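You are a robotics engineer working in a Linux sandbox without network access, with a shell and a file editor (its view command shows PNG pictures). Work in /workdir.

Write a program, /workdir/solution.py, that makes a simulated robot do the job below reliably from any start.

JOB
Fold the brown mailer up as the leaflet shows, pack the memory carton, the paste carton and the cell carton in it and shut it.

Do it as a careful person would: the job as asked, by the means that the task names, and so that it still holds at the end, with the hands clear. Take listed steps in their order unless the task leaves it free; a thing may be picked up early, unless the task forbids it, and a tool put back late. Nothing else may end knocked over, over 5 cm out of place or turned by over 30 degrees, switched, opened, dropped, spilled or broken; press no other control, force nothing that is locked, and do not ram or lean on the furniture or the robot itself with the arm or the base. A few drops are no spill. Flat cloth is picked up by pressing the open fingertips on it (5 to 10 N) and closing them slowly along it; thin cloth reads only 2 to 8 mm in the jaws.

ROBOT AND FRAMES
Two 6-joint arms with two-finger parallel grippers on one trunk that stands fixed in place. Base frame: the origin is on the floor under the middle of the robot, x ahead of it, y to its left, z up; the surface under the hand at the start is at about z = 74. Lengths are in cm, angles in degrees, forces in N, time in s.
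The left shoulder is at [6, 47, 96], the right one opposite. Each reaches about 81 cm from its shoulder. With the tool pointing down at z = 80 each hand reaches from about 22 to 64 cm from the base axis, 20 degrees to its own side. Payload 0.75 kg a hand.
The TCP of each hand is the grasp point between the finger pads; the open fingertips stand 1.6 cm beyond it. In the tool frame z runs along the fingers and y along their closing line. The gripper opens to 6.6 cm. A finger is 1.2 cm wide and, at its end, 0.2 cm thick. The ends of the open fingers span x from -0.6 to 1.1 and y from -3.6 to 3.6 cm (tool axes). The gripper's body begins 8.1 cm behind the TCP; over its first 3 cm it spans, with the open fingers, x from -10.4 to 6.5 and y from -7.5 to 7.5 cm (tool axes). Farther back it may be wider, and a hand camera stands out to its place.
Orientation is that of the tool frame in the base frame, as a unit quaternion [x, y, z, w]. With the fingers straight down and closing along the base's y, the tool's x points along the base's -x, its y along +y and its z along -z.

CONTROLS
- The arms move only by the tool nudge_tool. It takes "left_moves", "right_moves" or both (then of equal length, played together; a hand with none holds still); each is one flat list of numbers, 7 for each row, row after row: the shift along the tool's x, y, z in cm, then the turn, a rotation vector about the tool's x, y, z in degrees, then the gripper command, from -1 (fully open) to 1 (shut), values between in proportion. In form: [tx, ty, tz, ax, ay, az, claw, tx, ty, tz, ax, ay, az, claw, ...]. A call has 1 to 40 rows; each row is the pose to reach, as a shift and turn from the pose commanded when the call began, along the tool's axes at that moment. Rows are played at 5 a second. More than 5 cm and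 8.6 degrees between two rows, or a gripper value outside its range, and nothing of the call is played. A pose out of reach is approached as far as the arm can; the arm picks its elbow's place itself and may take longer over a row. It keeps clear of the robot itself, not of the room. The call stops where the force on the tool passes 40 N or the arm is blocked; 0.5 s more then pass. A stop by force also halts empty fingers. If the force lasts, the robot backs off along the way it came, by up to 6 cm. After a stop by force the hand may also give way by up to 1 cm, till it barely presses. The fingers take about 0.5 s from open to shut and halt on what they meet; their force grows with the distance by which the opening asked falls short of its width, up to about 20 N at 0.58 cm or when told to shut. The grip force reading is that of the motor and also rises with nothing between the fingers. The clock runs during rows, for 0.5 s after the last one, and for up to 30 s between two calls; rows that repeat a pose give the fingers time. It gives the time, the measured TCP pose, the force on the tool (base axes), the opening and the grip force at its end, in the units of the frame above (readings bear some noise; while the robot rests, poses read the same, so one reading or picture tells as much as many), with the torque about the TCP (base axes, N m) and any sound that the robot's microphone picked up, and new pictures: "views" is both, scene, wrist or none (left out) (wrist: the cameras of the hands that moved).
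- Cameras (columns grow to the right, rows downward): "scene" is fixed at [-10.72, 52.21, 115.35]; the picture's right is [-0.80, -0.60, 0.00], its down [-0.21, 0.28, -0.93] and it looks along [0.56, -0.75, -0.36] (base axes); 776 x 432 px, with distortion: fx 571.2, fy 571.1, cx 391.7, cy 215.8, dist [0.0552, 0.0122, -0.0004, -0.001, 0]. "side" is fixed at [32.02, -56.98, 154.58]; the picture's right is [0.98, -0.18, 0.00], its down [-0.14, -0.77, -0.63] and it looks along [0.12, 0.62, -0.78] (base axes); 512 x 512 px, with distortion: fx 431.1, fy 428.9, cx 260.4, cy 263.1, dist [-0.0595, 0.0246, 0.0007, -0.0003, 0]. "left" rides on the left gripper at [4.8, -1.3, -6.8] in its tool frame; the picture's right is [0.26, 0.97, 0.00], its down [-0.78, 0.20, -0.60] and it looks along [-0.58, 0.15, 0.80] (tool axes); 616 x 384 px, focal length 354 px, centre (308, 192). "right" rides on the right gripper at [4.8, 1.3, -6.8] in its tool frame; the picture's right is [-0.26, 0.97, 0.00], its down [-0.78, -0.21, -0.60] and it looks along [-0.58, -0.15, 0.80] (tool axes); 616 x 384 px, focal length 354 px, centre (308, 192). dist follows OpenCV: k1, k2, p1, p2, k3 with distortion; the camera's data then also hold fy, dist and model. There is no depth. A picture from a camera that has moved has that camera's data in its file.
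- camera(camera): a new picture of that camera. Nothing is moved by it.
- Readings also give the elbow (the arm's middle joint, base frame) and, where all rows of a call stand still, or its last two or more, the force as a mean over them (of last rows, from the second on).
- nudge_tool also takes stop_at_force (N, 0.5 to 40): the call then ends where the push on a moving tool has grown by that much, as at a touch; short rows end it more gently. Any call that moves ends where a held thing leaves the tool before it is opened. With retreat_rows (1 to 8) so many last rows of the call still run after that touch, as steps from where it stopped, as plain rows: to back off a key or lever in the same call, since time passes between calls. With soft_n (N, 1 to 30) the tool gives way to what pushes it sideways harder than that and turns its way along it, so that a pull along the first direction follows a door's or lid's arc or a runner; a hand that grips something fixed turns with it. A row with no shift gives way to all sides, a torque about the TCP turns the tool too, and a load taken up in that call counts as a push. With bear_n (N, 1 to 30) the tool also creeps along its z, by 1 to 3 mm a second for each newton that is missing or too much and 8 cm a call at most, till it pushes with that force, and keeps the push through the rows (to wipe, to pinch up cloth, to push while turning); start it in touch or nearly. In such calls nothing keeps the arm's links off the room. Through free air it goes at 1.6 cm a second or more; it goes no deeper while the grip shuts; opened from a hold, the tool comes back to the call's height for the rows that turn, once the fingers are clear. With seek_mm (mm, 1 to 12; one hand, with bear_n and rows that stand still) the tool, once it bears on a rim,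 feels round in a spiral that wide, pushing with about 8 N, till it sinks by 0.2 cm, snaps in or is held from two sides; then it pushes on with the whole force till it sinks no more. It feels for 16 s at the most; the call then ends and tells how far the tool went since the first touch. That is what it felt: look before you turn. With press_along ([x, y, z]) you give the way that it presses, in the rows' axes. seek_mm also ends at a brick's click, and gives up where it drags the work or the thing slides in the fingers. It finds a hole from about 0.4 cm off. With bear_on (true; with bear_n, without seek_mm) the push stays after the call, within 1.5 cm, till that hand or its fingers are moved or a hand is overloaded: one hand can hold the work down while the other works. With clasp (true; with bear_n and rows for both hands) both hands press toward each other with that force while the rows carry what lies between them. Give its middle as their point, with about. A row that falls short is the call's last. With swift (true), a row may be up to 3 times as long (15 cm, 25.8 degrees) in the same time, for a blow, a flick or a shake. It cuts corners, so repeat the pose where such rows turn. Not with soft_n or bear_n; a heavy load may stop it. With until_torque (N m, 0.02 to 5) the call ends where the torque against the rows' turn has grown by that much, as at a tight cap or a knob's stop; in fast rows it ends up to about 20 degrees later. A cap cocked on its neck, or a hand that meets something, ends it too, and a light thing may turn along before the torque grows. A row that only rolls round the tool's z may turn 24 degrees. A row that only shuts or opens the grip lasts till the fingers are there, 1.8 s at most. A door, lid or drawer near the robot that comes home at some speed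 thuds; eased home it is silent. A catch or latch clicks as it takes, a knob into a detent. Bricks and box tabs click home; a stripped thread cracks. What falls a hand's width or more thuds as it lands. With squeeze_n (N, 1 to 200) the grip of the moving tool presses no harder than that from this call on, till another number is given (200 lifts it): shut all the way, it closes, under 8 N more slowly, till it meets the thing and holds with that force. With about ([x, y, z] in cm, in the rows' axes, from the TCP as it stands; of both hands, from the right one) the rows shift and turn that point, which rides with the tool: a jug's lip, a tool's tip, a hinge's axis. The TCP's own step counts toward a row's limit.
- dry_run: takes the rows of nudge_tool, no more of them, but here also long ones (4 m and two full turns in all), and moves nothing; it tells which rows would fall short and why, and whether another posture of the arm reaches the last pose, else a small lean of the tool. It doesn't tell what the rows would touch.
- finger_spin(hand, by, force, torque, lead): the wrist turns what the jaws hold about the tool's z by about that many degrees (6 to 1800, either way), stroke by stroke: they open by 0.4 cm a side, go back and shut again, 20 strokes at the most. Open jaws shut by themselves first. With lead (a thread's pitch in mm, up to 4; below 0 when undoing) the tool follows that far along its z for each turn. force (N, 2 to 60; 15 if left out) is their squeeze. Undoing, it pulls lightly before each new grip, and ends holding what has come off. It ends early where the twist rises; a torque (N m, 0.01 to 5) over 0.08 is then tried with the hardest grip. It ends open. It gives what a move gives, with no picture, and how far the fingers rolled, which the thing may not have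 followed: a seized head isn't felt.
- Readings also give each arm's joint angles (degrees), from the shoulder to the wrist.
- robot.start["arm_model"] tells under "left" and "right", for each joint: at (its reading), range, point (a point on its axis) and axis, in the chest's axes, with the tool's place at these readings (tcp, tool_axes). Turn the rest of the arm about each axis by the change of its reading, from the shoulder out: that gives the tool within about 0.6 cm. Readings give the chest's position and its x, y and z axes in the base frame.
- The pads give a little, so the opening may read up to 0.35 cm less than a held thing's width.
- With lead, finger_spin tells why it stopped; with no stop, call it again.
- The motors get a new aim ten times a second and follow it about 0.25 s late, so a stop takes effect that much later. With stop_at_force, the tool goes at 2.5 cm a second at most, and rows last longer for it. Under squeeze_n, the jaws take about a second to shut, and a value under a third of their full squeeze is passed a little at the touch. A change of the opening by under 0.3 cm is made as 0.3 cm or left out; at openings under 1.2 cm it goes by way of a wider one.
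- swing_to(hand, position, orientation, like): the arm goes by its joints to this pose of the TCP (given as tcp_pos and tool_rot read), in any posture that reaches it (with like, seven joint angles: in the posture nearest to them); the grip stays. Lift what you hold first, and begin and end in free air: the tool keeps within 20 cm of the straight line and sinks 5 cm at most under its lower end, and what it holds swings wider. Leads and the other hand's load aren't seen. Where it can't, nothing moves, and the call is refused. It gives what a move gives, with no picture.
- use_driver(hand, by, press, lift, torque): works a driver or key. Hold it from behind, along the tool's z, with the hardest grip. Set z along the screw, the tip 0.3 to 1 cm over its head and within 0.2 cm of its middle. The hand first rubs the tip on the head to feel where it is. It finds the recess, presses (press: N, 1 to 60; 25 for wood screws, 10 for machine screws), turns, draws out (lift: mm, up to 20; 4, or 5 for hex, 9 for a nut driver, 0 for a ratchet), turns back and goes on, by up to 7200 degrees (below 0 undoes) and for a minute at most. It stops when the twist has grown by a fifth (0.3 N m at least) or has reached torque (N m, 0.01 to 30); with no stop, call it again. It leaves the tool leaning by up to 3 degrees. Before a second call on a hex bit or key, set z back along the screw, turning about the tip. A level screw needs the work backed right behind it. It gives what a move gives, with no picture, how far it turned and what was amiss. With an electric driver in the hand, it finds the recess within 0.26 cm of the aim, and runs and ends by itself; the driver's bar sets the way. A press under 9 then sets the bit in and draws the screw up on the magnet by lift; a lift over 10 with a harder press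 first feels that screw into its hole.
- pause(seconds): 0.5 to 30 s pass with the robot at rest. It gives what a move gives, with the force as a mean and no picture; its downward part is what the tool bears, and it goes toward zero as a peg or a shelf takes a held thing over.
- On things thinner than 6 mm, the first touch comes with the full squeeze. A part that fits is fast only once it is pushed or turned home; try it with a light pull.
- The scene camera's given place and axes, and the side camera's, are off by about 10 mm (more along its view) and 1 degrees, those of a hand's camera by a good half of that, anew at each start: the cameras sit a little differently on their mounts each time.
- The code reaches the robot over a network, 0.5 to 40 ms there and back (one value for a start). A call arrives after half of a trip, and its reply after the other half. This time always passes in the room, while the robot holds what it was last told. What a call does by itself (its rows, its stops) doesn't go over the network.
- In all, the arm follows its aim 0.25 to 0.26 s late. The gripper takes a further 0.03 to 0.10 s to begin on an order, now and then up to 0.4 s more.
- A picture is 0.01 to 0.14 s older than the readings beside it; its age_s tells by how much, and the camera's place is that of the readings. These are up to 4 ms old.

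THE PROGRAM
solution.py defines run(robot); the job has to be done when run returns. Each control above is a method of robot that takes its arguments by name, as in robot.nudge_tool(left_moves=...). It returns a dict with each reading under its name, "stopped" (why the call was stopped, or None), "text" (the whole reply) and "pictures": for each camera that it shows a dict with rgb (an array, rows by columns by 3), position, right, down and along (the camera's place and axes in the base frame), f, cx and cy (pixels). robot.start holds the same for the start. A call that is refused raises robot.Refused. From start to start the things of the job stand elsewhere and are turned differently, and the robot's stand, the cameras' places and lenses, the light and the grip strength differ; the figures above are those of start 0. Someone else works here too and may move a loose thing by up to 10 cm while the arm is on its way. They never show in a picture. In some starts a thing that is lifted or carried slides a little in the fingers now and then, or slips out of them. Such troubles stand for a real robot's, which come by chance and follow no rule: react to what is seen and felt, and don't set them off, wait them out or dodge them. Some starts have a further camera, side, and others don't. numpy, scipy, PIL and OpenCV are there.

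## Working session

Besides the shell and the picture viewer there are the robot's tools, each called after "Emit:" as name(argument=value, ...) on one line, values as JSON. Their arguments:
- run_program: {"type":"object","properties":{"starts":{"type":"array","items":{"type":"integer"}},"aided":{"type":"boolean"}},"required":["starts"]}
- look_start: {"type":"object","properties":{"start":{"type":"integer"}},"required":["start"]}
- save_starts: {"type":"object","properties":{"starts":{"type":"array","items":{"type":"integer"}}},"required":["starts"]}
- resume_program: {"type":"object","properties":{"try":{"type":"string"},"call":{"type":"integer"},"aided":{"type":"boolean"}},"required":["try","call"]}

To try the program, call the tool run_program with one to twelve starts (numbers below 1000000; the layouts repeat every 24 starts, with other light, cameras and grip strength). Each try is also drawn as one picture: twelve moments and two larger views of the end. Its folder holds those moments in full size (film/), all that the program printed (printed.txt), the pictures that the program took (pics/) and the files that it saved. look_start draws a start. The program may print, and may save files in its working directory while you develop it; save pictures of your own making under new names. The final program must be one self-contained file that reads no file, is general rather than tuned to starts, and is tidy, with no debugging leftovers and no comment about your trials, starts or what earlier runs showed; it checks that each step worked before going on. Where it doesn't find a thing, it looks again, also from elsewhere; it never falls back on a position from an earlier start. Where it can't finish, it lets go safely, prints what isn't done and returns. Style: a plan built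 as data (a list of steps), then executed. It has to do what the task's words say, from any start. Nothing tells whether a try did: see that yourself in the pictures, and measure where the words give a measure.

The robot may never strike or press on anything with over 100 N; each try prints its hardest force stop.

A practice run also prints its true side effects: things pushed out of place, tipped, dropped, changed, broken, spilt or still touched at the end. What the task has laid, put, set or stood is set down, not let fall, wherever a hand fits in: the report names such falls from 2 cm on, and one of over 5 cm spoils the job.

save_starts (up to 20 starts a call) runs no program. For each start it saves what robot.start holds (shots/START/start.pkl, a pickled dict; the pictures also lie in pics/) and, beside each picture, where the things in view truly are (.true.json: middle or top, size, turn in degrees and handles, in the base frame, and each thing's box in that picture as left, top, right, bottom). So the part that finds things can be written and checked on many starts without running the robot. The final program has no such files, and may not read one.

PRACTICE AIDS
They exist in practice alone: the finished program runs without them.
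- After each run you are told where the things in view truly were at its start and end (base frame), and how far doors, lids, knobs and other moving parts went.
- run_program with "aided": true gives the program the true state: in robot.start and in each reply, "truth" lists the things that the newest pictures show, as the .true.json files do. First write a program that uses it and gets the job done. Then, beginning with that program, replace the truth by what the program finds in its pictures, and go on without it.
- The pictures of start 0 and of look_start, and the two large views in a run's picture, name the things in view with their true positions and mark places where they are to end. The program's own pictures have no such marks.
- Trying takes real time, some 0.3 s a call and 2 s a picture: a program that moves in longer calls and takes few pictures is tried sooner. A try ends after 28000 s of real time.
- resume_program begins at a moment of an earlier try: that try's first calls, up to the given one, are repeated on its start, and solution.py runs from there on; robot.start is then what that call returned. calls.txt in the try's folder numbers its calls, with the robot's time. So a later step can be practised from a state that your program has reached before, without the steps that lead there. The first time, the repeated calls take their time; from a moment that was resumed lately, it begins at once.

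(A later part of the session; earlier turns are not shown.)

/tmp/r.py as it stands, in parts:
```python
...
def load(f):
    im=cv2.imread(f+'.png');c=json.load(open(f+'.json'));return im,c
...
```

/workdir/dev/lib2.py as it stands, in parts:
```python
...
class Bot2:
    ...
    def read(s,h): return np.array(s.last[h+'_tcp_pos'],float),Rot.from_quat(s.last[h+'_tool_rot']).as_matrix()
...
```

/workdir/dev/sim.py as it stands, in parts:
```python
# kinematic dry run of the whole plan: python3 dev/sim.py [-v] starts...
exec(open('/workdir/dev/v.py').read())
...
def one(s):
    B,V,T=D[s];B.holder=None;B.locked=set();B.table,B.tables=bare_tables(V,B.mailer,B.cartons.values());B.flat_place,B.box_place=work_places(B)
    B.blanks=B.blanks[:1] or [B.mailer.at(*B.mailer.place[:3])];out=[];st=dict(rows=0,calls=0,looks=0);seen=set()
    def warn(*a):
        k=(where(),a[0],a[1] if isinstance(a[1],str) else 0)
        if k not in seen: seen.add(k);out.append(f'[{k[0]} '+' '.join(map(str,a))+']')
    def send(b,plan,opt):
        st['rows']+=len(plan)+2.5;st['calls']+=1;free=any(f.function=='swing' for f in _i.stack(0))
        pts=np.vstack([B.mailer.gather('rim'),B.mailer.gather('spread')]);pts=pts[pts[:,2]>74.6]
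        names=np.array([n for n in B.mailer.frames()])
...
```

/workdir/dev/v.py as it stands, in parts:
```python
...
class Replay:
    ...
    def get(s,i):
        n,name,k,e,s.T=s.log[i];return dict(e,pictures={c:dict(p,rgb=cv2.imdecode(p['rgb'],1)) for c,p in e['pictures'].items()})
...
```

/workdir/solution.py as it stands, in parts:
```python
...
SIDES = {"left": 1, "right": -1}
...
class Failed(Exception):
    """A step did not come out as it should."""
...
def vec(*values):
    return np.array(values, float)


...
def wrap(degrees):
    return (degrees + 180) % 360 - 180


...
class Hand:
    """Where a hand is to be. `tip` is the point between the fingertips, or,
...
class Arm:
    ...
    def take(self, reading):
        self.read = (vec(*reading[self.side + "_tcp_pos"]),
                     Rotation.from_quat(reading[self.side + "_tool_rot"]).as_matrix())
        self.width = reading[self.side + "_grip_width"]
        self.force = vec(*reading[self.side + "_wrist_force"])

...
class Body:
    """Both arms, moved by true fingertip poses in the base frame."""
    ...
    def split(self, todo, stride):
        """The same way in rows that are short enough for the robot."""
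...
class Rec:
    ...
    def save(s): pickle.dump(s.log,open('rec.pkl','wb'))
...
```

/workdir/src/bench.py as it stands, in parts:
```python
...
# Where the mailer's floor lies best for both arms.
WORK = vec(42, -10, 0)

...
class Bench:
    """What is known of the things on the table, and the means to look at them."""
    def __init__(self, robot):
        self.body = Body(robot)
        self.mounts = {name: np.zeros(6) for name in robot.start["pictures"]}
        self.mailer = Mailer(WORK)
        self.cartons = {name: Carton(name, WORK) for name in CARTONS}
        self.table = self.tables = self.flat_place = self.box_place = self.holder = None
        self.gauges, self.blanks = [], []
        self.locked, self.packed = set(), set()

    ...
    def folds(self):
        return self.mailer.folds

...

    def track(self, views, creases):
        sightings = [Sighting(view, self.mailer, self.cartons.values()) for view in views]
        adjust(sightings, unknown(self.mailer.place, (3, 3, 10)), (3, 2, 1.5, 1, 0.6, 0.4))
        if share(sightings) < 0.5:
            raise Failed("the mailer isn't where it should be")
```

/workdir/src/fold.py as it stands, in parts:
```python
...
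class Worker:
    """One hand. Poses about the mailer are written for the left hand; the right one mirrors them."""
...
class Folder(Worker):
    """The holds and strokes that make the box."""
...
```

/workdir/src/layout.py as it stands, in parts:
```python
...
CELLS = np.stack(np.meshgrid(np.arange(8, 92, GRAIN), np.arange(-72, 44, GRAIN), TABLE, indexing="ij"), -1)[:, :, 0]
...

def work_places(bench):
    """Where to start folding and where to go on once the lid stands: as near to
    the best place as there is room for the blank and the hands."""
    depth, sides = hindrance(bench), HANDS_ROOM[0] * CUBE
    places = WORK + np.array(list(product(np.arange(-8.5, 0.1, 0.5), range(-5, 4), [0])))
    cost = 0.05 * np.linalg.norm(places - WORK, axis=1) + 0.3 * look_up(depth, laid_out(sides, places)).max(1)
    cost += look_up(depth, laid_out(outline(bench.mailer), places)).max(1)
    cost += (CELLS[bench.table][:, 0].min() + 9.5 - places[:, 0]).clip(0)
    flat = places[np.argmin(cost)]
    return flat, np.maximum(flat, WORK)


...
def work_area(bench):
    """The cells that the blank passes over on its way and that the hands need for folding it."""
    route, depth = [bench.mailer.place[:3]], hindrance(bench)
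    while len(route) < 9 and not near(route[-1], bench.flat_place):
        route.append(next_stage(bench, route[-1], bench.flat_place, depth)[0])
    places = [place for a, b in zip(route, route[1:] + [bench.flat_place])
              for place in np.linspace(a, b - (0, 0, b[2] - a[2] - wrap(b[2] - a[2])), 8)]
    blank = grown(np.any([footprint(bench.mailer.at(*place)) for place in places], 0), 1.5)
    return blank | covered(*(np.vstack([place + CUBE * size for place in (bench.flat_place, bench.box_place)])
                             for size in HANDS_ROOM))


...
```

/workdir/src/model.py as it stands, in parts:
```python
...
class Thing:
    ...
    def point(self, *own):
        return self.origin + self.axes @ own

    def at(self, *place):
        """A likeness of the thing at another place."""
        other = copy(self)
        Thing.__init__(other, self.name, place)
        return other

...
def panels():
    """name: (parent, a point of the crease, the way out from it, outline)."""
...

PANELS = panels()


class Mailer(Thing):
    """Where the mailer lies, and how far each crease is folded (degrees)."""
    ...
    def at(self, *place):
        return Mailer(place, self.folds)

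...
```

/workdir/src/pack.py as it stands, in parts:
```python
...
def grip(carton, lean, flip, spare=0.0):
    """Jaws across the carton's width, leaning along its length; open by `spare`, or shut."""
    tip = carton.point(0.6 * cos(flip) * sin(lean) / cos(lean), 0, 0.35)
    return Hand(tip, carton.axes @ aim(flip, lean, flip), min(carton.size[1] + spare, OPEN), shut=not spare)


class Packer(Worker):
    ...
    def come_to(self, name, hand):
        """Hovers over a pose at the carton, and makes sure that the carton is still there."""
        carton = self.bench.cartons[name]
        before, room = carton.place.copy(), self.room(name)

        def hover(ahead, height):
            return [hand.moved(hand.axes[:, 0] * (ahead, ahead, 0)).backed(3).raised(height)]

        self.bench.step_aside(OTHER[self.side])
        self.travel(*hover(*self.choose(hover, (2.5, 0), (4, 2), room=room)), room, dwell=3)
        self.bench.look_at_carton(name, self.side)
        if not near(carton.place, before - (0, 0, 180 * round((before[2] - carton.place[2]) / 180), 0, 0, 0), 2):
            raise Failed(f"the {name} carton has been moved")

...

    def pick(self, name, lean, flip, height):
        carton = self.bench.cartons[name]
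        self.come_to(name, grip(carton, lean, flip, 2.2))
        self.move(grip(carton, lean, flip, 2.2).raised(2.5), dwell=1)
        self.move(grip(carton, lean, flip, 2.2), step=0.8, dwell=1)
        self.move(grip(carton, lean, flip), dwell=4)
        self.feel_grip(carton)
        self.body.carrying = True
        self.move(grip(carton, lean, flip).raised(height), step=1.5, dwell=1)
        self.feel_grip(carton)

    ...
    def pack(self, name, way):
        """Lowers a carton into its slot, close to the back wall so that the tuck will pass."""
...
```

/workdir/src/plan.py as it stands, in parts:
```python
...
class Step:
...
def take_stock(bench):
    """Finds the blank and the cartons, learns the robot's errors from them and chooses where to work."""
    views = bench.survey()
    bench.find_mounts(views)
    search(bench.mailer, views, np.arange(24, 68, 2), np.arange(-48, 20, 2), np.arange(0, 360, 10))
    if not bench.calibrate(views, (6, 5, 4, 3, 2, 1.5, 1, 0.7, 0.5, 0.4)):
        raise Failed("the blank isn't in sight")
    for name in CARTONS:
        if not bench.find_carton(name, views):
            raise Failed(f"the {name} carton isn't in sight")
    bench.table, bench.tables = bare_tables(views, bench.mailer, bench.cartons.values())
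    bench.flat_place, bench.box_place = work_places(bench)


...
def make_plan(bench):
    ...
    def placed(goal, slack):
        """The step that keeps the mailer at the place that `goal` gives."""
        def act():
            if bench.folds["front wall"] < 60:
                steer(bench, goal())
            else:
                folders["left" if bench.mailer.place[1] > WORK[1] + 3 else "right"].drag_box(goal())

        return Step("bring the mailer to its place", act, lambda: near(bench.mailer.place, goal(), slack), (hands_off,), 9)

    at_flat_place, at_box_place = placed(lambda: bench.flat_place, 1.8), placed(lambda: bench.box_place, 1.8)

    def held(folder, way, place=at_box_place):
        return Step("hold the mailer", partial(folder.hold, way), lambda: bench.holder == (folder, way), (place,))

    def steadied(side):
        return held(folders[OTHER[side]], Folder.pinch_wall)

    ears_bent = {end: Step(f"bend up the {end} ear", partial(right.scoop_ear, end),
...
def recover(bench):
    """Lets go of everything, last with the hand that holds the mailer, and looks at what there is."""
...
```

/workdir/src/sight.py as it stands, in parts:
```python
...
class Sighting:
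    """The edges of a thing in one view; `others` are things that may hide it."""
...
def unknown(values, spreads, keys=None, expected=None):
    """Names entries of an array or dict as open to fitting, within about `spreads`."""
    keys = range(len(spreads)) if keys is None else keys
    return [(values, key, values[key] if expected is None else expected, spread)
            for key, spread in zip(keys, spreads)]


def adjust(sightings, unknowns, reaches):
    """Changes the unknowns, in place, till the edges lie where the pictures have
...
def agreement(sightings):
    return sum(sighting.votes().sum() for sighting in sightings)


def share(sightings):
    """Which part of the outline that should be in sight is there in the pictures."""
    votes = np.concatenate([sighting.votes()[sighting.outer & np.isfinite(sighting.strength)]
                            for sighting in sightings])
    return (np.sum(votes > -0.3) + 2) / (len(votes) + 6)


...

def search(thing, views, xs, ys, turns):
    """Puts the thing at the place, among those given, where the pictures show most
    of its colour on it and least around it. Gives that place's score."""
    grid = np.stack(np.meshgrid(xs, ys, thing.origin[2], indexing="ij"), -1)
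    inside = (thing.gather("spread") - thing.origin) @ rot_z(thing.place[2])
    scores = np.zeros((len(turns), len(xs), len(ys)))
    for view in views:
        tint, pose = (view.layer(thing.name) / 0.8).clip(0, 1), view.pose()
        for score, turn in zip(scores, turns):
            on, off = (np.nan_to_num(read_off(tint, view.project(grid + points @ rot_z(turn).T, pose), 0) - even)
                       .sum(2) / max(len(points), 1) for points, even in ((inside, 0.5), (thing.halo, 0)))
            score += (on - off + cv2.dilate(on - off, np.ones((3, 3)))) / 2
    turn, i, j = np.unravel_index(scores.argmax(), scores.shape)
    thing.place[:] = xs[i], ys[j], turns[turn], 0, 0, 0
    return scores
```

```bash
cd /workdir; sed -n 1,64p dev/h.py | cut -c1-220; cat dev/clear.py | head -30 | cut -c1-200
```

```text
# ---- dev harness
import pickle,sys,os
np.set_printoptions(precision=1,suppress=True,linewidth=200)
OFF20=dict(right=[-0.06,0.44,-0.73,-0.64,3.42,1.66],left=[-0.46,-0.27,0.13,2.31,1.77,3.69])
SHIFT20=dict(right=vec(.58,.27,0),left=vec(.99,.28,0))
LOG=[]
class DevBody(Body):
    def __init__(s,robot,cal20=True):
        s.T={};s.n=0
        Body.__init__(s,robot)
        if cal20:
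            for h,a in s.arms.items(): a.offset=vec(*OFF20[h]);a.shift=SHIFT20[h];a.restart()
        s.note(robot.start);s.mark()
    def note(s,r):
        Body.note(s,r);s.truth(r)
    def truth(s,r):
        for t in r.get('truth',[]): s.T[t['name'].replace('brown mailer ','')]=t
    def mark(s):
        LOG.append(dict(n=s.n,t=s.reply['time_s'],T=dict(s.T),r={k:v for k,v in s.reply.items() if k not in('pictures','truth')},
            arms={h:dict(command=a.command,goal=dict(a.goal.__dict__),drift=a.drift) for h,a in s.arms.items()}))
    def send(s,plan,sq):
        s.n+=1
        try: Body.send(s,plan,sq)
        except Stopped as e: print(f'#{s.n} STOP',str(e)[:70]);raise
        finally: s.mark()
    def resume(s,run,n):
        L=pickle.load(open(f'/workdir/runs/{run}/log.pkl','rb'));t=s.reply['time_s']
        e=min(L[::-1],key=lambda e:abs(e['t']-t));T=dict(s.T);s.T=dict(e['T']);s.T.update(T);s.n=n
        for h,a in s.arms.items(): d=e['arms'][h];a.command=d['command'];a.goal=Hand(**d['goal']);a.drift=d['drift']
        LOG[:]=[f for f in L if f['t']<=e['t']]
    def cam(s,c):
        r=s.robot.camera(camera=c);s.n+=1;s.truth(r);s.reply['time_s']=r.get('time_s',s.reply['time_s']);s.mark();return r
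    def wait(s,t):
        s.note(s.robot.pause(seconds=t));s.n+=1;s.mark()
    def assume(s,x,y,th):
        if type(s.robot).__name__=='Fake': s.T['brown mailer'].update(centre=[x,y,74.15],yaw=th-90)
    def fresh(s,n,t):
        old=s.__dict__.setdefault('said',{});new=abs(old.get(n,0)-t['now'])>1.5
        if new: old[n]=t['now']
        return new
    def pose(s):
        m=s.T['brown mailer'];return vec(*m['centre'][:2],74.),m['yaw']+90
    def say(s,label='',*hs):
        m=s.T['brown mailer'];o,th=s.pose();M=rot_z(th)
        sh=lambda n:''.join(w[0] for w in n.split()).upper().replace('LW','Lw') if 0 else ''.join(w[0] for w in n.split()).upper()
        out=f"#{s.n} {label} M{m['centre'][0]},{m['centre'][1]},{m['centre'][2]-74.15:.1f},{th:.0f},t{m['tilt']} "+' '.join(f"{sh(n)}={t['now']:.0f}" for n,t in sorted(s.T.items()) if 'now' in t and s.fresh(n,t))
        for h in hs:
            a=s[h];out+=f" |{h[0]} {M.T@(a.goal.tip-o)} e{M.T@(a.now(a.goal.finger).tip-a.goal.tip)} w{a.width:.1f}"
        print(out,*[l for l in s.reply['text'].split('\n') if 'sound' in l or 'hear' in l or 'click' in l])
class Fr:
    "mailer frame, mirrored for side -1"
    def __init__(f,o,th,s=1): f.o=o;f.M=rot_z(th)@np.diag([1,s,1]);f.s=s
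    def __call__(f,p,axes,width=0.,finger=0,push=(0,0,0),shut=False):
        return Hand(f.o+f.M@vec(*p),f.M@axes@np.diag([1,f.s,1]),width,finger*f.s,f.M@vec(*push),shut)
def run(robot):
    b=DevBody(robot)
    try: job(b)
    except Failed as e: print('FAILED',e);b.say('fail','left','right')
    finally: pickle.dump(LOG,open('log.pkl','wb'))
def mailer(b):
    o,th=b.pose();return Mailer(o[0],o[1],th,{n.replace('lid wing','wing').replace('tuck flap','tuck'):t['now'] for n,t in b.T.items() if 'now' in t})
def crease(m,name,x):
    parent,c,out,_=PANELS[name];R,o=m.frame(parent);G=Fr(o+R@vec(x,c[1],0),0);G.M=R@np.diag([1,out[1],1]);G.s=out[1];return G
# offline clearance + drawing; exec after core/model
def _box(x,y,z,n=1.2):
    g=[np.linspace(a,b,max(2,int(abs(b-a)/n)+1)) for a,b in(x,y,z)];P=np.stack(np.meshgrid(*g,indexing='ij'),-1).reshape(-1,3)
    return P[np.any([(P[:,i]==g[i][0])|(P[:,i]==g[i][-1]) for i in range(3)],0)]
def gparts(side,h):
    parts={};w=h.width/2
    for s in(1,-1):
        for nm,Z in(('tip',np.arange(1.6,-.5,-.4)),('fin',np.arange(-.8,-8.1,-.6))):
            P=[]
            for z in Z:
                f=lambda v:np.interp(-z,[-1.6,2.09,5.5,8.1],v)
                for x in np.linspace(f([-.17,-1.49,-3,-3]),f([.8,1.59,3,3]),5):
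                    for y in(f([0,0,0,0]),f([.26,1.74,2.6,2.8])): P.append((x,s*(w+y),z))
            parts[nm+'+-'[s<0]]=np.array(P)
    c=-1.3*SIDES[side]
    parts['rail']=_box((-3,3),(-7.5,7.5),(-10,-8.1));parts['body']=_box((-3.5,3.5),(-3.5,3.5),(-20,-8.1));parts['cube']=_box((3.5,6.4),(c-2.2,c+2.2),(-10,-6.8));parts['mount']=_box((-11,-3.5),(-3,3),(
    out={k:h.tcp+P@h.axes.T for k,P in parts.items()}
    q=inverse(side,h.tcp,h.axes)
    if q is not None:
        _,pts=forward(side,q,True);a,b=pts[3],pts[2];d=unit(b-a);u=unit(np.cross(d,[0,0,1]));v=np.cross(d,u)
        out['arm']=np.array([a+d*t+3*(u*cos(k)+v*sin(k)) for t in range(-2,30,2) for k in range(0,360,45)])
    return out
def pdist(m,name,P):
    R,o=m.frame(name);L=(P-o)@R;poly=np.array(PANELS[name][3],float);a=poly;b=np.roll(poly,-1,0);e=b-a
    t=np.clip(((L[:,None,:2]-a)*e).sum(2)/(e*e).sum(1),0,1);d=np.linalg.norm(L[:,None,:2]-a-t[...,None]*e,axis=2).min(1)
    cr=e[:,0]*(L[:,None,1]-a[:,1])-e[:,1]*(L[:,None,0]-a[:,0]);ins=(cr>=-1e-9).all(1)|(cr<=1e-9).all(1);d[ins]=0
    z=L[:,2]-.15;D=np.hypot(d,z)-.15
    if ins.any() and z[ins].min()<-.15 and z[ins].max()>.15 and np.abs(z[ins]).min()<.45: return -min(-z[ins].min(),z[ins].max())-.15
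    return D.min()
def clear(m,lim=1.,skip=(),**hands):
```

```bash
cd /workdir; python3 - <<'E'
import re
def sub(f,a,b,n=1):
    s=open(f).read();assert s.count(a)>=1,(f,a);open(f,'w').write(s.replace(a,b) if n==0 else s.replace(a,b,n))
sub('src/bench.py','WORK = vec(42, -10, 0)','WORK = vec(41, -10, 0)')
sub('src/bench.py','self.table = self.tables = self.flat_place = self.box_place = self.holder = None','self.table = self.tables = self.flat_place = self.holder = None')
sub('src/bench.py','self.locked, self.packed = set(), set()','self.locked = set()')
s=open('src/bench.py').read()
s=s[:s.index('    def track(')]+'''    def track(self, views, creases):
        mailer = self.mailer
        sightings = [Sighting(view, mailer, self.cartons.values()) for view in views]
        unknowns = unknown(mailer.place, (3, 3, 10))
        unknowns += unknown(mailer.folds, [30 if name in creases else 4 for name in CREASES], CREASES)
        adjust(sightings, unknowns[:3], (3, 2, 1.5))
        for name in creases:
            scan(sightings, mailer.folds, name, np.arange(0, 121, 6))
        adjust(sightings, unknowns, (1.5, 1, 0.7, 0.5, 0.4))
        if share(sightings) < 0.5:
            raise Failed("the mailer isn't where it should be")
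'''
open('src/bench.py','w').write(s)
sub('src/model.py','PANELS = panels()\n','PANELS = panels()\nCREASES = list(PANELS)[1:]\n')
sub('src/sight.py','def search(thing','''def scan(sightings, values, key, choices):
    """Sets one value to the choice that agrees best with the pictures."""
    scores = []
    for values[key] in choices:
        scores.append(agreement(sightings))
    values[key] = float(choices[np.argmax(scores)])


def search(thing''')
sub('src/layout.py','''def work_places(bench):
    """Where to start folding and where to go on once the lid stands: as near to
    the best place as there is room for the blank and the hands."""''','''def flat_place(bench):
    """Where to start folding: as near to the best place as there is room for the blank and the hands."""''')
sub('src/layout.py','np.arange(-8.5, 0.1, 0.5), range(-5, 4), [0]','np.arange(-5.5, 0.1, 0.5), range(-4, 1), [0]')
sub('src/layout.py','''    flat = places[np.argmin(cost)]
    return flat, np.maximum(flat, WORK)''','''    return places[np.argmin(cost)]''')
sub('src/layout.py','bench.box_place','WORK')
sub('src/plan.py','bench.flat_place, bench.box_place = work_places(bench)','bench.flat_place = flat_place(bench)')
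sub('src/plan.py','placed(lambda: bench.box_place, 1.8)','placed(lambda: WORK, 1.2)')
sub('dev/sim.py','B.flat_place,B.box_place=work_places(B)','B.flat_place=flat_place(B)')
sub('src/pack.py','''        carton = self.bench.cartons[name]
        try:
            self.pick(name, lean, flip, height)
            origin = carton.at(*carton.place)
            yield''','''        carton = self.bench.cartons[name]
        self.come_to(name, grip(carton, lean, flip, 2.2))
        origin = carton.at(*carton.place)
        try:
            self.pick(carton, lean, flip, height)
            yield''')
sub('src/pack.py','''    def pick(self, name, lean, flip, height):
        carton = self.bench.cartons[name]
        self.come_to(name, grip(carton, lean, flip, 2.2))
''','''    def pick(self, carton, lean, flip, height):
''')
E
(time OMP_NUM_THREADS=1 python3 dev/sim.py) > /tmp/sim.txt 2>&1 &
cat > dev/aid.py <<'E'

# ---- dev: logging, truth override, resume
import builtins
AID=globals().get('AID',True);RESUME=globals().get('RESUME');UPTO=globals().get('UPTO');FROM=globals().get('FROM')
STATES={};TRACKS=[];LOGF=open('log.txt','w')
def log(*a): builtins.print(*a,file=LOGF,flush=True)
def short(n): return ''.join(w[0] for w in n.split()).upper().replace('LW','Lw').replace('RW','Rw') if 'wing' in n else ''.join(w[0] for w in n.split()).upper()
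def tname(n): return n.replace('lid wing','wing').replace('tuck flap','tuck')
def tplace(t,m=0): return vec(*t['centre'][:2],wrap(t['yaw']+90*m))
def state(B):
    return pickle.loads(pickle.dumps(dict(mounts=B.mounts,place=B.mailer.place,folds=B.folds,cartons={n:c.place for n,c in B.cartons.items()},
        table=None if B.table is None else np.packbits([B.table,B.tables]),flat=B.flat_place,blanks=[b.place for b in B.blanks],locked=B.locked,clicks=B.body.clicks,
        holder=B.holder and (B.holder[0].side,B.holder[1].__name__),T=B.body.robot.T,
        arms={h:dict(offset=a.offset,shift=a.shift,drift=a.drift,lens=a.lens,command=a.command,read=a.read,width=a.width,force=a.force,goal=dict(a.goal.__dict__)) for h,a in B.body.arms.items()})))
def restore(B,s,folders=None):
    B.mounts=s['mounts'];B.mailer.place[:]=s['place'];B.folds.update(s['folds']);B.flat_place=s['flat'];B.blanks=[Mailer(p) for p in s['blanks']];B.locked=s['locked']
    for n,p in s['cartons'].items(): B.cartons[n].place[:]=p
    if s['table'] is not None: B.table,B.tables=np.unpackbits(s['table'])[:2*CELLS[...,0].size].reshape(2,*CELLS.shape[:2])>0
    for h,d in s['arms'].items(): B.body[h].__dict__.update(d,goal=Hand(**d['goal']))
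    B.holder=s['holder'] and (Folder(B,s['holder'][0]),getattr(Folder,s['holder'][1]))
Worker.__eq__=lambda a,b:a.side==b.side
def fresh(R,k):
    F={}
    for e in R.log[-k:]:
        for t in e[3].get('truth',[]): F[tname(t['name'].replace('brown mailer ',''))]=t
    return F
_track=Bench.track;SAID={}
def track(B,views,creases):
    R=B.body.robot;s=state(B);t0=time.process_time();err=None
    try: _track(B,views,creases)
    except Failed as e: err=e
    F=fresh(R,len(views));TRACKS.append(dict(n=R.n,k=len(views),creases=creases,state=s,F=F,place=B.mailer.place.copy(),folds=dict(B.folds)))
    o=f'  #{R.n} t{B.body.reply["time_s"]:.0f} cpu{time.process_time()-t0:.1f}'
    if 'brown mailer' in F:
        m=F['brown mailer'];p=tplace(m,1);d=B.mailer.place[:3]-p;d[2]=wrap(d[2]);o+=f" M{p.round(1).tolist()} e{d.round(1).tolist()}"+(f" tilt{m['tilt']}" if m['tilt'] else '')
        if AID: B.mailer.place[:3]=p
    for n in CREASES:
        if n in F:
            v=F[n]['now'];d=B.folds[n]-v
            if abs(SAID.get(n,0)-v)>2.5 or abs(d)>5 or n in creases: o+=f' {short(n)}={v:.0f}'+(f'({d:+.0f})' if abs(d)>3 else '');SAID[n]=v
            if AID: B.folds[n]=v
        elif n in creases: o+=f' {short(n)}=?({B.folds[n]:.0f})'
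    log(o.replace(', ',','),err or '')
    if err and not AID: raise err
Bench.track=track
_fit=Bench.fit_carton
def fit_carton(B,name,views,*a,**k):
    R=B.body.robot;s=state(B);ok=_fit(B,name,views,*a,**k);t=R.T.get(name+' carton');c=B.cartons[name];o=f'  #{R.n} {name} {ok} {c.place.round(1).tolist()}'
    TRACKS.append(dict(n=R.n,k=len(views),carton=name,state=s,F=fresh(R,len(views)),place=c.place.copy(),a=a,kw=k))
    if t:
        d=np.r_[c.point(0,0,c.size[2]/2)-t['centre'],(c.place[2]-t['yaw']+90)%180-90];o+=f" e{d.round(1).tolist()} tilt{t['tilt']}"
    log(o.replace(', ',','));return ok
Bench.fit_carton=fit_carton
_note=Body.note
def note(b,r):
    _note(b,r);x=[l for l in r['text'].split('\n') if 'hear' in l]
    if x or r['stopped']: log(f'  #{b.robot.n}',*x,str(r['stopped'] or '')[:110])
Body.note=note
_achieve=achieve
def achieve(B,step):
    if not hasattr(step,'raw'):
        step.raw=step.act
        def act():
            R=B.body.robot;STATES[R.n]=dict(state(B),top=B.top);log(f'#{R.n} {step.what}')
            try: step.raw()
            except Failed as e: log(f'  #{R.n} FAILED {e}');raise
        step.act=act
    return _achieve(B,step)
def print(*a): pass
def run(robot):
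    R=Rec(robot);first=0
    if RESUME:
        old=pickle.load(open(f'/workdir/runs/{RESUME[0]}/states.pkl','rb'));s=old['states'][RESUME[1]];R.n=RESUME[1];R.T=s['T'];first=s['top']
        R.start=dict(robot.start,pictures=old['pictures'])
        for h in SIDES:
            a=s['arms'][h];R.start.update({h+'_tcp_pos':a['read'][0],h+'_tool_rot':Rotation.from_matrix(a['read'][1]).as_quat(),h+'_grip_width':a['width'],h+'_wrist_force':a['force']})
        R.start.setdefault('time_s',0)
    B=Bench(R);end='END'
    if RESUME: restore(B,s)
    try:
        if 'job' in globals(): B.top=first;job(B)
        else:
            for B.top,step in enumerate(make_plan(B)):
                if B.top<first: continue
                if step.what==UPTO: STATES[R.n]=dict(state(B),top=B.top);break
                if not achieve(B,step): recover(B);end='NOT DONE '+step.what;break
    except Exception:
        import traceback;end=traceback.format_exc()[-600:]
    finally:
        log(f'#{R.n}',end);builtins.print(end);R.save()
        pickle.dump(dict(states=STATES,tracks=TRACKS,pictures={c:dict(p,rgb=None) for c,p in R.start['pictures'].items()}),open('states.pkl','wb'))
E
dev/x.sh dev/aid.py; python3 -c "import ast;ast.parse(open('solution.py').read())"
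```

```text
(no output)
```

Emit:
run_program(starts=[20,0,3,9], aided=true)

```text
start 20: the program ran to its end; ended at 606 s after 326 calls; force stops 0; side effects: none; picture: runs/063_start20/film.png
truly, at the start (base frame, cm): brown mailer middle [34.5, -7.5, 74.1], turned -103.0 degrees; memory carton middle [42.7, 19.2, 74.8], turned -171.0 degrees; brown mailer inside top [34.9, -7.6, 74.3], turned -103.0 degrees; paste carton middle [67.5, 13.2, 74.9], turned 131.0 degrees; cell carton middle [48.7, 9.3, 74.8], turned 88.0 degrees; brown mailer back wall middle [42.6, -9.3, 74.1], turned to -0.0 degrees (shut 90.0, open 0.0); brown mailer front wall middle [26.5, -5.7, 74.1], turned to 0.0 degrees (shut 90.0, open 0.0); brown mailer right outer wall middle [31.9, -19.3, 74.1], turned to -0.0 degrees (shut 90.0, open 0.0); brown mailer right back ear middle [40.1, -19.8, 74.1], turned to 0.0 degrees (shut 90.0, open 0.0); brown mailer right front ear middle [24.2, -16.3, 74.1], turned to -0.0 degrees (shut 90.0, open 0.0); brown mailer right wall top middle [31.2, -22.7, 74.1], turned to -0.0 degrees (shut 90.0, open 0.0); brown mailer left outer wall middle [37.1, 4.2, 74.1], turned to -0.0 degrees (shut 90.0, open 0.0); brown mailer left back ear middle [44.8, 1.2, 74.1], turned to 0.0 degrees (shut 90.0, open 0.0); brown mailer left front ear middle [28.9, 4.7, 74.1], turned to -0.0 degrees (shut 90.0, open 0.0); brown mailer lid middle [50.6, -11.1, 74.1], turned to -0.0 degrees (shut 90.0, open 0.0); brown mailer right inner wall middle [30.4, -26.0, 74.1], turned to -0.0 degrees (shut 90.0, open 0.0)
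truly, at the end (base frame, cm): brown mailer middle [42.6, -10.4, 74.1], turned -88.0 degrees; memory carton middle [42.8, 23.1, 74.8], turned -170.0 degrees; brown mailer inside top [43.0, -10.4, 74.3], turned -88.0 degrees; paste carton middle [67.5, 13.2, 74.9], turned 131.0 degrees; cell carton middle [54.8, 9.8, 74.8], turned 106.0 degrees; brown mailer right inner wall middle [43.3, -27.6, 79.6], turned to 1.2 degrees (shut 90.0, open 0.0); brown mailer right wall top middle [43.2, -24.8, 77.7], turned to 1.2 degrees (shut 90.0, open 0.0); brown mailer right lid wing middle [50.4, -20.1, 85.2], turned to -0.0 degrees (shut 90.0, open 0.0); brown mailer left lid wing middle [49.6, -0.1, 85.2], turned to 0.0 degrees (shut 90.0, open 0.0); brown mailer left inner wall middle [41.8, 8.5, 74.3], turned to -0.1 degrees (shut 90.0, open 0.0); brown mailer right front ear middle [39.8, -18.9, 77.3], turned to 93.3 degrees (shut 90.0, open 0.0); brown mailer left wall top middle [42.0, 5.1, 74.2], turned to 0.8 degrees (shut 90.0, open 0.0); brown mailer right outer wall middle [43.0, -21.9, 75.8], turned to 32.2 degrees (shut 90.0, open 0.0); brown mailer left front ear middle [39.1, -1.9, 77.3], turned to 87.5 degrees (shut 90.0, open 0.0); brown mailer right back ear middle [46.5, -19.0, 77.6], turned to 82.4 degrees (shut 90.0, open 0.0); brown mailer left outer wall middle [42.1, 1.6, 74.2], turned to 0.6 degrees (shut 90.0, open 0.0)
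truly, parts that move: brown mailer back wall turns from 90 (shut) to 0 (open) degrees: -0 at the start, -0 to 89.7 on the way, 78.2 at the end; brown mailer front wall turns from 90 (shut) to 0 (open) degrees: 0 at the start, 0 to 143 on the way, 85.1 at the end; brown mailer right outer wall turns from 90 (shut) to 0 (open) degrees: -0 at the start, -0 to 70.6 on the way, 32.2 at the end; brown mailer right back ear turns from 90 (shut) to 0 (open) degrees: 0 at the start, -20.2 to 139.8 on the way, 82.4 at the end; brown mailer right front ear turns from 90 (shut) to 0 (open) degrees: -0 at the start, -16.3 to 157.6 on the way, 93.3 at the end; brown mailer right wall top turns from 90 (shut) to 0 (open) degrees: -0 at the start, -0 to 7.3 on the way, 1.2 at the end; brown mailer left outer wall turns from 90 (shut) to 0 (open) degrees: -0 at the start, -0.2 to 1.7 on the way, 0.6 at the end; brown mailer left back ear turns from 90 (shut) to 0 (open) degrees: 0 at the start, -18.5 to 135.7 on the way, 79.7 at the end
NOT DONE lock the right side wall

start 0: the program ran to its end; ended at 816 s after 459 calls; force stops 0; side effects: none; picture: runs/063_start0/film.png
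truly, at the start (base frame, cm): brown mailer middle [33.9, -15.0, 74.1], turned -105.0 degrees; memory carton middle [50.4, 12.8, 74.8], turned 21.0 degrees; brown mailer inside top [34.2, -15.1, 74.3], turned -105.0 degrees; paste carton middle [37.6, 14.4, 74.9], turned -171.0 degrees; cell carton middle [57.0, -0.1, 74.8], turned 2.0 degrees; brown mailer front wall middle [25.9, -12.8, 74.1], turned to 0.0 degrees (shut 90.0, open 0.0); brown mailer right outer wall middle [30.7, -26.6, 74.1], turned to -0.0 degrees (shut 90.0, open 0.0); brown mailer right front ear middle [23.2, -23.2, 74.1], turned to -0.0 degrees (shut 90.0, open 0.0); brown mailer back wall middle [41.9, -17.2, 74.1], turned to -0.0 degrees (shut 90.0, open 0.0); brown mailer left inner wall middle [38.8, 3.2, 74.1], turned to -0.0 degrees (shut 90.0, open 0.0); brown mailer right wall top middle [29.8, -29.9, 74.1], turned to -0.0 degrees (shut 90.0, open 0.0); brown mailer right back ear middle [38.9, -27.5, 74.1], turned to 0.0 degrees (shut 90.0, open 0.0); brown mailer left wall top middle [37.9, -0.1, 74.1], turned to -0.0 degrees (shut 90.0, open 0.0); brown mailer left outer wall middle [37.0, -3.4, 74.1], turned to -0.0 degrees (shut 90.0, open 0.0); brown mailer left front ear middle [28.8, -2.5, 74.1], turned to -0.0 degrees (shut 90.0, open 0.0); brown mailer right inner wall middle [28.9, -33.2, 74.1], turned to -0.0 degrees (shut 90.0, open 0.0)
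truly, at the end (base frame, cm): brown mailer middle [42.0, -10.6, 74.1], turned -92.0 degrees; memory carton middle [54.1, 9.8, 74.8], turned 81.0 degrees; brown mailer inside top [42.4, -10.6, 74.3], turned -92.0 degrees; paste carton middle [63.6, -27.1, 74.9], turned -130.0 degrees; cell carton middle [63.6, 16.7, 74.8], turned 2.0 degrees; brown mailer right inner wall middle [41.3, -28.7, 77.5], turned to 16.9 degrees (shut 90.0, open 0.0); brown mailer right lid wing middle [48.4, -20.8, 85.3], turned to 1.3 degrees (shut 90.0, open 0.0); brown mailer left lid wing middle [49.1, -0.8, 85.3], turned to 0.5 degrees (shut 90.0, open 0.0); brown mailer right wall top middle [41.4, -25.9, 75.7], turned to 3.7 degrees (shut 90.0, open 0.0); brown mailer left inner wall middle [42.7, 8.3, 74.3], turned to -0.1 degrees (shut 90.0, open 0.0); brown mailer right front ear middle [38.5, -19.1, 77.3], turned to 86.7 degrees (shut 90.0, open 0.0); brown mailer left wall top middle [42.6, 4.9, 74.2], turned to 0.7 degrees (shut 90.0, open 0.0); brown mailer left front ear middle [39.1, -2.2, 77.3], turned to 95.3 degrees (shut 90.0, open 0.0); brown mailer right outer wall middle [41.5, -22.5, 74.9], turned to 13.2 degrees (shut 90.0, open 0.0); brown mailer right back ear middle [45.0, -19.6, 77.4], turned to 79.7 degrees (shut 90.0, open 0.0); brown mailer left outer wall middle [42.4, 1.4, 74.2], turned to 0.5 degrees (shut 90.0, open 0.0)
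truly, parts that move: brown mailer front wall turns from 90 (shut) to 0 (open) degrees: 0 at the start, 0 to 142.9 on the way, 85 at the end; brown mailer right outer wall turns from 90 (shut) to 0 (open) degrees: -0 at the start, -0.1 to 67.5 on the way, 13.2 at the end; brown mailer right front ear turns from 90 (shut) to 0 (open) degrees: -0 at the start, -15.6 to 158.6 on the way, 86.7 at the end; brown mailer back wall turns from 90 (shut) to 0 (open) degrees: -0 at the start, -0 to 92.7 on the way, 82 at the end; brown mailer left inner wall turns from 90 (shut) to 0 (open) degrees: -0 at the start, -0.1 to -0 on the way, -0.1 at the end; brown mailer right wall top turns from 90 (shut) to 0 (open) degrees: -0 at the start, -0 to 14.8 on the way, 3.7 at the end; brown mailer right back ear turns from 90 (shut) to 0 (open) degrees: 0 at the start, -20 to 141.9 on the way, 79.7 at the end; brown mailer left wall top turns from 90 (shut) to 0 (open) degrees: -0 at the start, -0 to 2.2 on the way, 0.7 at the end
NOT DONE lock the right side wall

start 3: the program ran to its end; ended at 703 s after 461 calls; force stops 1, the hardest at 40 N; side effects: none; picture: runs/063_start3/film.png
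truly, at the start (base frame, cm): brown mailer middle [41.8, -16.0, 74.1], turned 123.0 degrees; memory carton middle [35.2, 18.8, 74.8], turned -90.0 degrees; brown mailer inside top [41.4, -16.2, 74.3], turned 123.0 degrees; paste carton middle [58.5, 9.2, 74.9], turned -135.0 degrees; cell carton middle [46.0, 19.9, 74.8], turned -157.0 degrees; brown mailer right back ear middle [29.1, -11.4, 74.1], turned to 0.0 degrees (shut 90.0, open 0.0); brown mailer right lid wing middle [22.5, -16.5, 74.1], turned to 0.0 degrees (shut 90.0, open 0.0); brown mailer right inner wall middle [31.6, -0.1, 74.1], turned to -0.0 degrees (shut 90.0, open 0.0); brown mailer right outer wall middle [35.3, -5.9, 74.1], turned to -0.0 degrees (shut 90.0, open 0.0); brown mailer right wall top middle [33.4, -3.0, 74.1], turned to -0.0 degrees (shut 90.0, open 0.0); brown mailer right front ear middle [42.8, -2.5, 74.1], turned to -0.0 degrees (shut 90.0, open 0.0); brown mailer back wall middle [34.8, -20.5, 74.1], turned to -0.0 degrees (shut 90.0, open 0.0); brown mailer lid middle [27.9, -24.9, 74.1], turned to -0.0 degrees (shut 90.0, open 0.0); brown mailer tuck flap middle [21.4, -29.1, 74.1], turned to -0.0 degrees (shut 90.0, open 0.0); brown mailer front wall middle [48.7, -11.5, 74.1], turned to 0.0 degrees (shut 90.0, open 0.0); brown mailer left back ear middle [40.7, -29.5, 74.1], turned to 0.0 degrees (shut 90.0, open 0.0)
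truly, at the end (base frame, cm): brown mailer middle [40.4, -4.5, 79.3], turned -89.0 degrees; memory carton middle [34.8, 22.7, 74.8], turned -10.0 degrees; brown mailer inside top [40.6, -4.5, 78.9], turned -89.0 degrees; paste carton middle [58.8, 9.2, 74.9], turned -133.0 degrees; cell carton middle [45.6, 20.9, 74.8], turned -179.0 degrees; brown mailer left front ear middle [43.8, 3.7, 83.3], turned to 99.5 degrees (shut 90.0, open 0.0); brown mailer left wall top middle [40.2, 11.0, 79.3], turned to 0.6 degrees (shut 90.0, open 0.0); brown mailer left inner wall middle [40.1, 14.4, 79.3], turned to -0.1 degrees (shut 90.0, open 0.0); brown mailer left outer wall middle [40.2, 7.5, 79.3], turned to -0.2 degrees (shut 90.0, open 0.0); brown mailer right inner wall middle [44.0, -22.7, 79.4], turned to 7.7 degrees (shut 90.0, open 0.0); brown mailer front wall middle [43.2, -4.4, 85.5], turned to 72.1 degrees (shut 90.0, open 0.0); brown mailer left back ear middle [43.4, 4.0, 76.4], turned to 91.0 degrees (shut 90.0, open 0.0); brown mailer right wall top middle [42.4, -19.7, 79.3], turned to 6.0 degrees (shut 90.0, open 0.0); brown mailer right outer wall middle [41.4, -16.3, 79.3], turned to 14.6 degrees (shut 90.0, open 0.0); brown mailer right front ear middle [44.0, -12.5, 83.3], turned to 99.8 degrees (shut 90.0, open 0.0); brown mailer left lid wing middle [51.7, 5.7, 74.3], turned to 0.6 degrees (shut 90.0, open 0.0)
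truly, parts that move: brown mailer right back ear turns from 90 (shut) to 0 (open) degrees: 0 at the start, -21.9 to 149.6 on the way, 88.4 at the end; brown mailer right lid wing turns from 90 (shut) to 0 (open) degrees: 0 at the start, 0 to 2.1 on the way, 1.3 at the end; brown mailer right inner wall turns from 90 (shut) to 0 (open) degrees: -0 at the start, -0 to 17.3 on the way, 7.7 at the end; brown mailer right outer wall turns from 90 (shut) to 0 (open) degrees: -0 at the start, -0 to 66.3 on the way, 14.6 at the end; brown mailer right wall top turns from 90 (shut) to 0 (open) degrees: -0 at the start, -0 to 14.5 on the way, 6 at the end; brown mailer right front ear turns from 90 (shut) to 0 (open) degrees: -0 at the start, -5.4 to 168.8 on the way, 99.8 at the end; brown mailer back wall turns from 90 (shut) to 0 (open) degrees: -0 at the start, -0.1 to 92.7 on the way, 88.6 at the end; brown mailer lid turns from 90 (shut) to 0 (open) degrees: -0 at the start, -0 to 16.1 on the way, 1.4 at the end
NOT DONE lock the right side wall

start 9: the program ran to its end; ended at 270 s after 174 calls; force stops 0; side effects: none; picture: runs/063_start9/film.png
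truly, at the start (base frame, cm): brown mailer middle [45.4, -26.7, 74.1], turned -97.0 degrees; memory carton middle [30.1, 1.6, 74.8], turned 68.0 degrees; brown mailer inside top [45.8, -26.8, 74.3], turned -97.0 degrees; paste carton middle [41.4, 2.6, 74.9], turned 59.0 degrees; cell carton middle [50.4, 9.8, 74.8], turned -113.0 degrees; brown mailer left inner wall middle [47.7, -8.0, 74.1], turned to -0.0 degrees (shut 90.0, open 0.0); brown mailer left front ear middle [38.6, -15.0, 74.1], turned to -0.0 degrees (shut 90.0, open 0.0); brown mailer left wall top middle [47.3, -11.3, 74.1], turned to -0.0 degrees (shut 90.0, open 0.0); brown mailer right outer wall middle [43.9, -38.6, 74.1], turned to -0.0 degrees (shut 90.0, open 0.0); brown mailer right wall top middle [43.5, -42.1, 74.1], turned to -0.0 degrees (shut 90.0, open 0.0); brown mailer right inner wall middle [43.0, -45.4, 74.1], turned to -0.0 degrees (shut 90.0, open 0.0); brown mailer right front ear middle [36.0, -36.4, 74.1], turned to -0.0 degrees (shut 90.0, open 0.0); brown mailer left outer wall middle [46.9, -14.8, 74.1], turned to -0.0 degrees (shut 90.0, open 0.0); brown mailer right back ear middle [52.1, -38.4, 74.1], turned to 0.0 degrees (shut 90.0, open 0.0); brown mailer front wall middle [37.2, -25.7, 74.1], turned to 0.0 degrees (shut 90.0, open 0.0); brown mailer back wall middle [53.6, -27.7, 74.1], turned to -0.0 degrees (shut 90.0, open 0.0)
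truly, at the end (base frame, cm): brown mailer middle [41.7, -8.6, 74.2], turned -92.0 degrees; memory carton middle [30.8, -41.9, 74.8], turned 128.0 degrees; brown mailer inside top [42.1, -8.6, 74.3], turned -92.0 degrees; paste carton middle [54.7, -46.6, 74.9], turned 60.0 degrees; cell carton middle [54.5, 11.1, 74.8], turned -93.0 degrees; brown mailer left inner wall middle [42.2, 10.3, 74.2], turned to -0.0 degrees (shut 90.0, open 0.0); brown mailer right inner wall middle [41.1, -27.5, 74.2], turned to -0.0 degrees (shut 90.0, open 0.0); brown mailer left wall top middle [42.1, 6.9, 74.2], turned to 0.4 degrees (shut 90.0, open 0.0); brown mailer right wall top middle [41.2, -24.1, 74.2], turned to 0.1 degrees (shut 90.0, open 0.0); brown mailer left outer wall middle [42.0, 3.4, 74.2], turned to -0.0 degrees (shut 90.0, open 0.0); brown mailer left front ear middle [33.8, 2.4, 74.2], turned to 0.1 degrees (shut 90.0, open 0.0); brown mailer right outer wall middle [41.3, -20.6, 74.2], turned to 0.4 degrees (shut 90.0, open 0.0); brown mailer right front ear middle [33.2, -19.1, 74.2], turned to 2.4 degrees (shut 90.0, open 0.0); brown mailer left back ear middle [50.1, 1.9, 74.2], turned to 0.1 degrees (shut 90.0, open 0.0); brown mailer right back ear middle [49.5, -19.5, 74.8], turned to 16.3 degrees (shut 90.0, open 0.0); brown mailer front wall middle [33.4, -8.4, 74.2], turned to 0.0 degrees (shut 90.0, open 0.0)
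truly, parts that move: brown mailer left inner wall turns from 90 (shut) to 0 (open) degrees: -0 at the start, -0 to -0 on the way, -0 at the end; brown mailer left front ear turns from 90 (shut) to 0 (open) degrees: -0 at the start, -0 to 0.1 on the way, 0.1 at the end; brown mailer left wall top turns from 90 (shut) to 0 (open) degrees: -0 at the start, -0 to 0.6 on the way, 0.4 at the end; brown mailer right outer wall turns from 90 (shut) to 0 (open) degrees: -0 at the start, -0 to 0.4 on the way, 0.4 at the end; brown mailer right wall top turns from 90 (shut) to 0 (open) degrees: -0 at the start, -0 to 0.3 on the way, 0.1 at the end; brown mailer right inner wall turns from 90 (shut) to 0 (open) degrees: -0 at the start, -0 to -0 on the way, -0 at the end; brown mailer right front ear turns from 90 (shut) to 0 (open) degrees: -0 at the start, -0 to 2.4 on the way, 2.4 at the end; brown mailer left outer wall turns from 90 (shut) to 0 (open) degrees: -0 at the start, -0.1 to -0 on the way, -0 at the end
NOT DONE bend up the front ear
```

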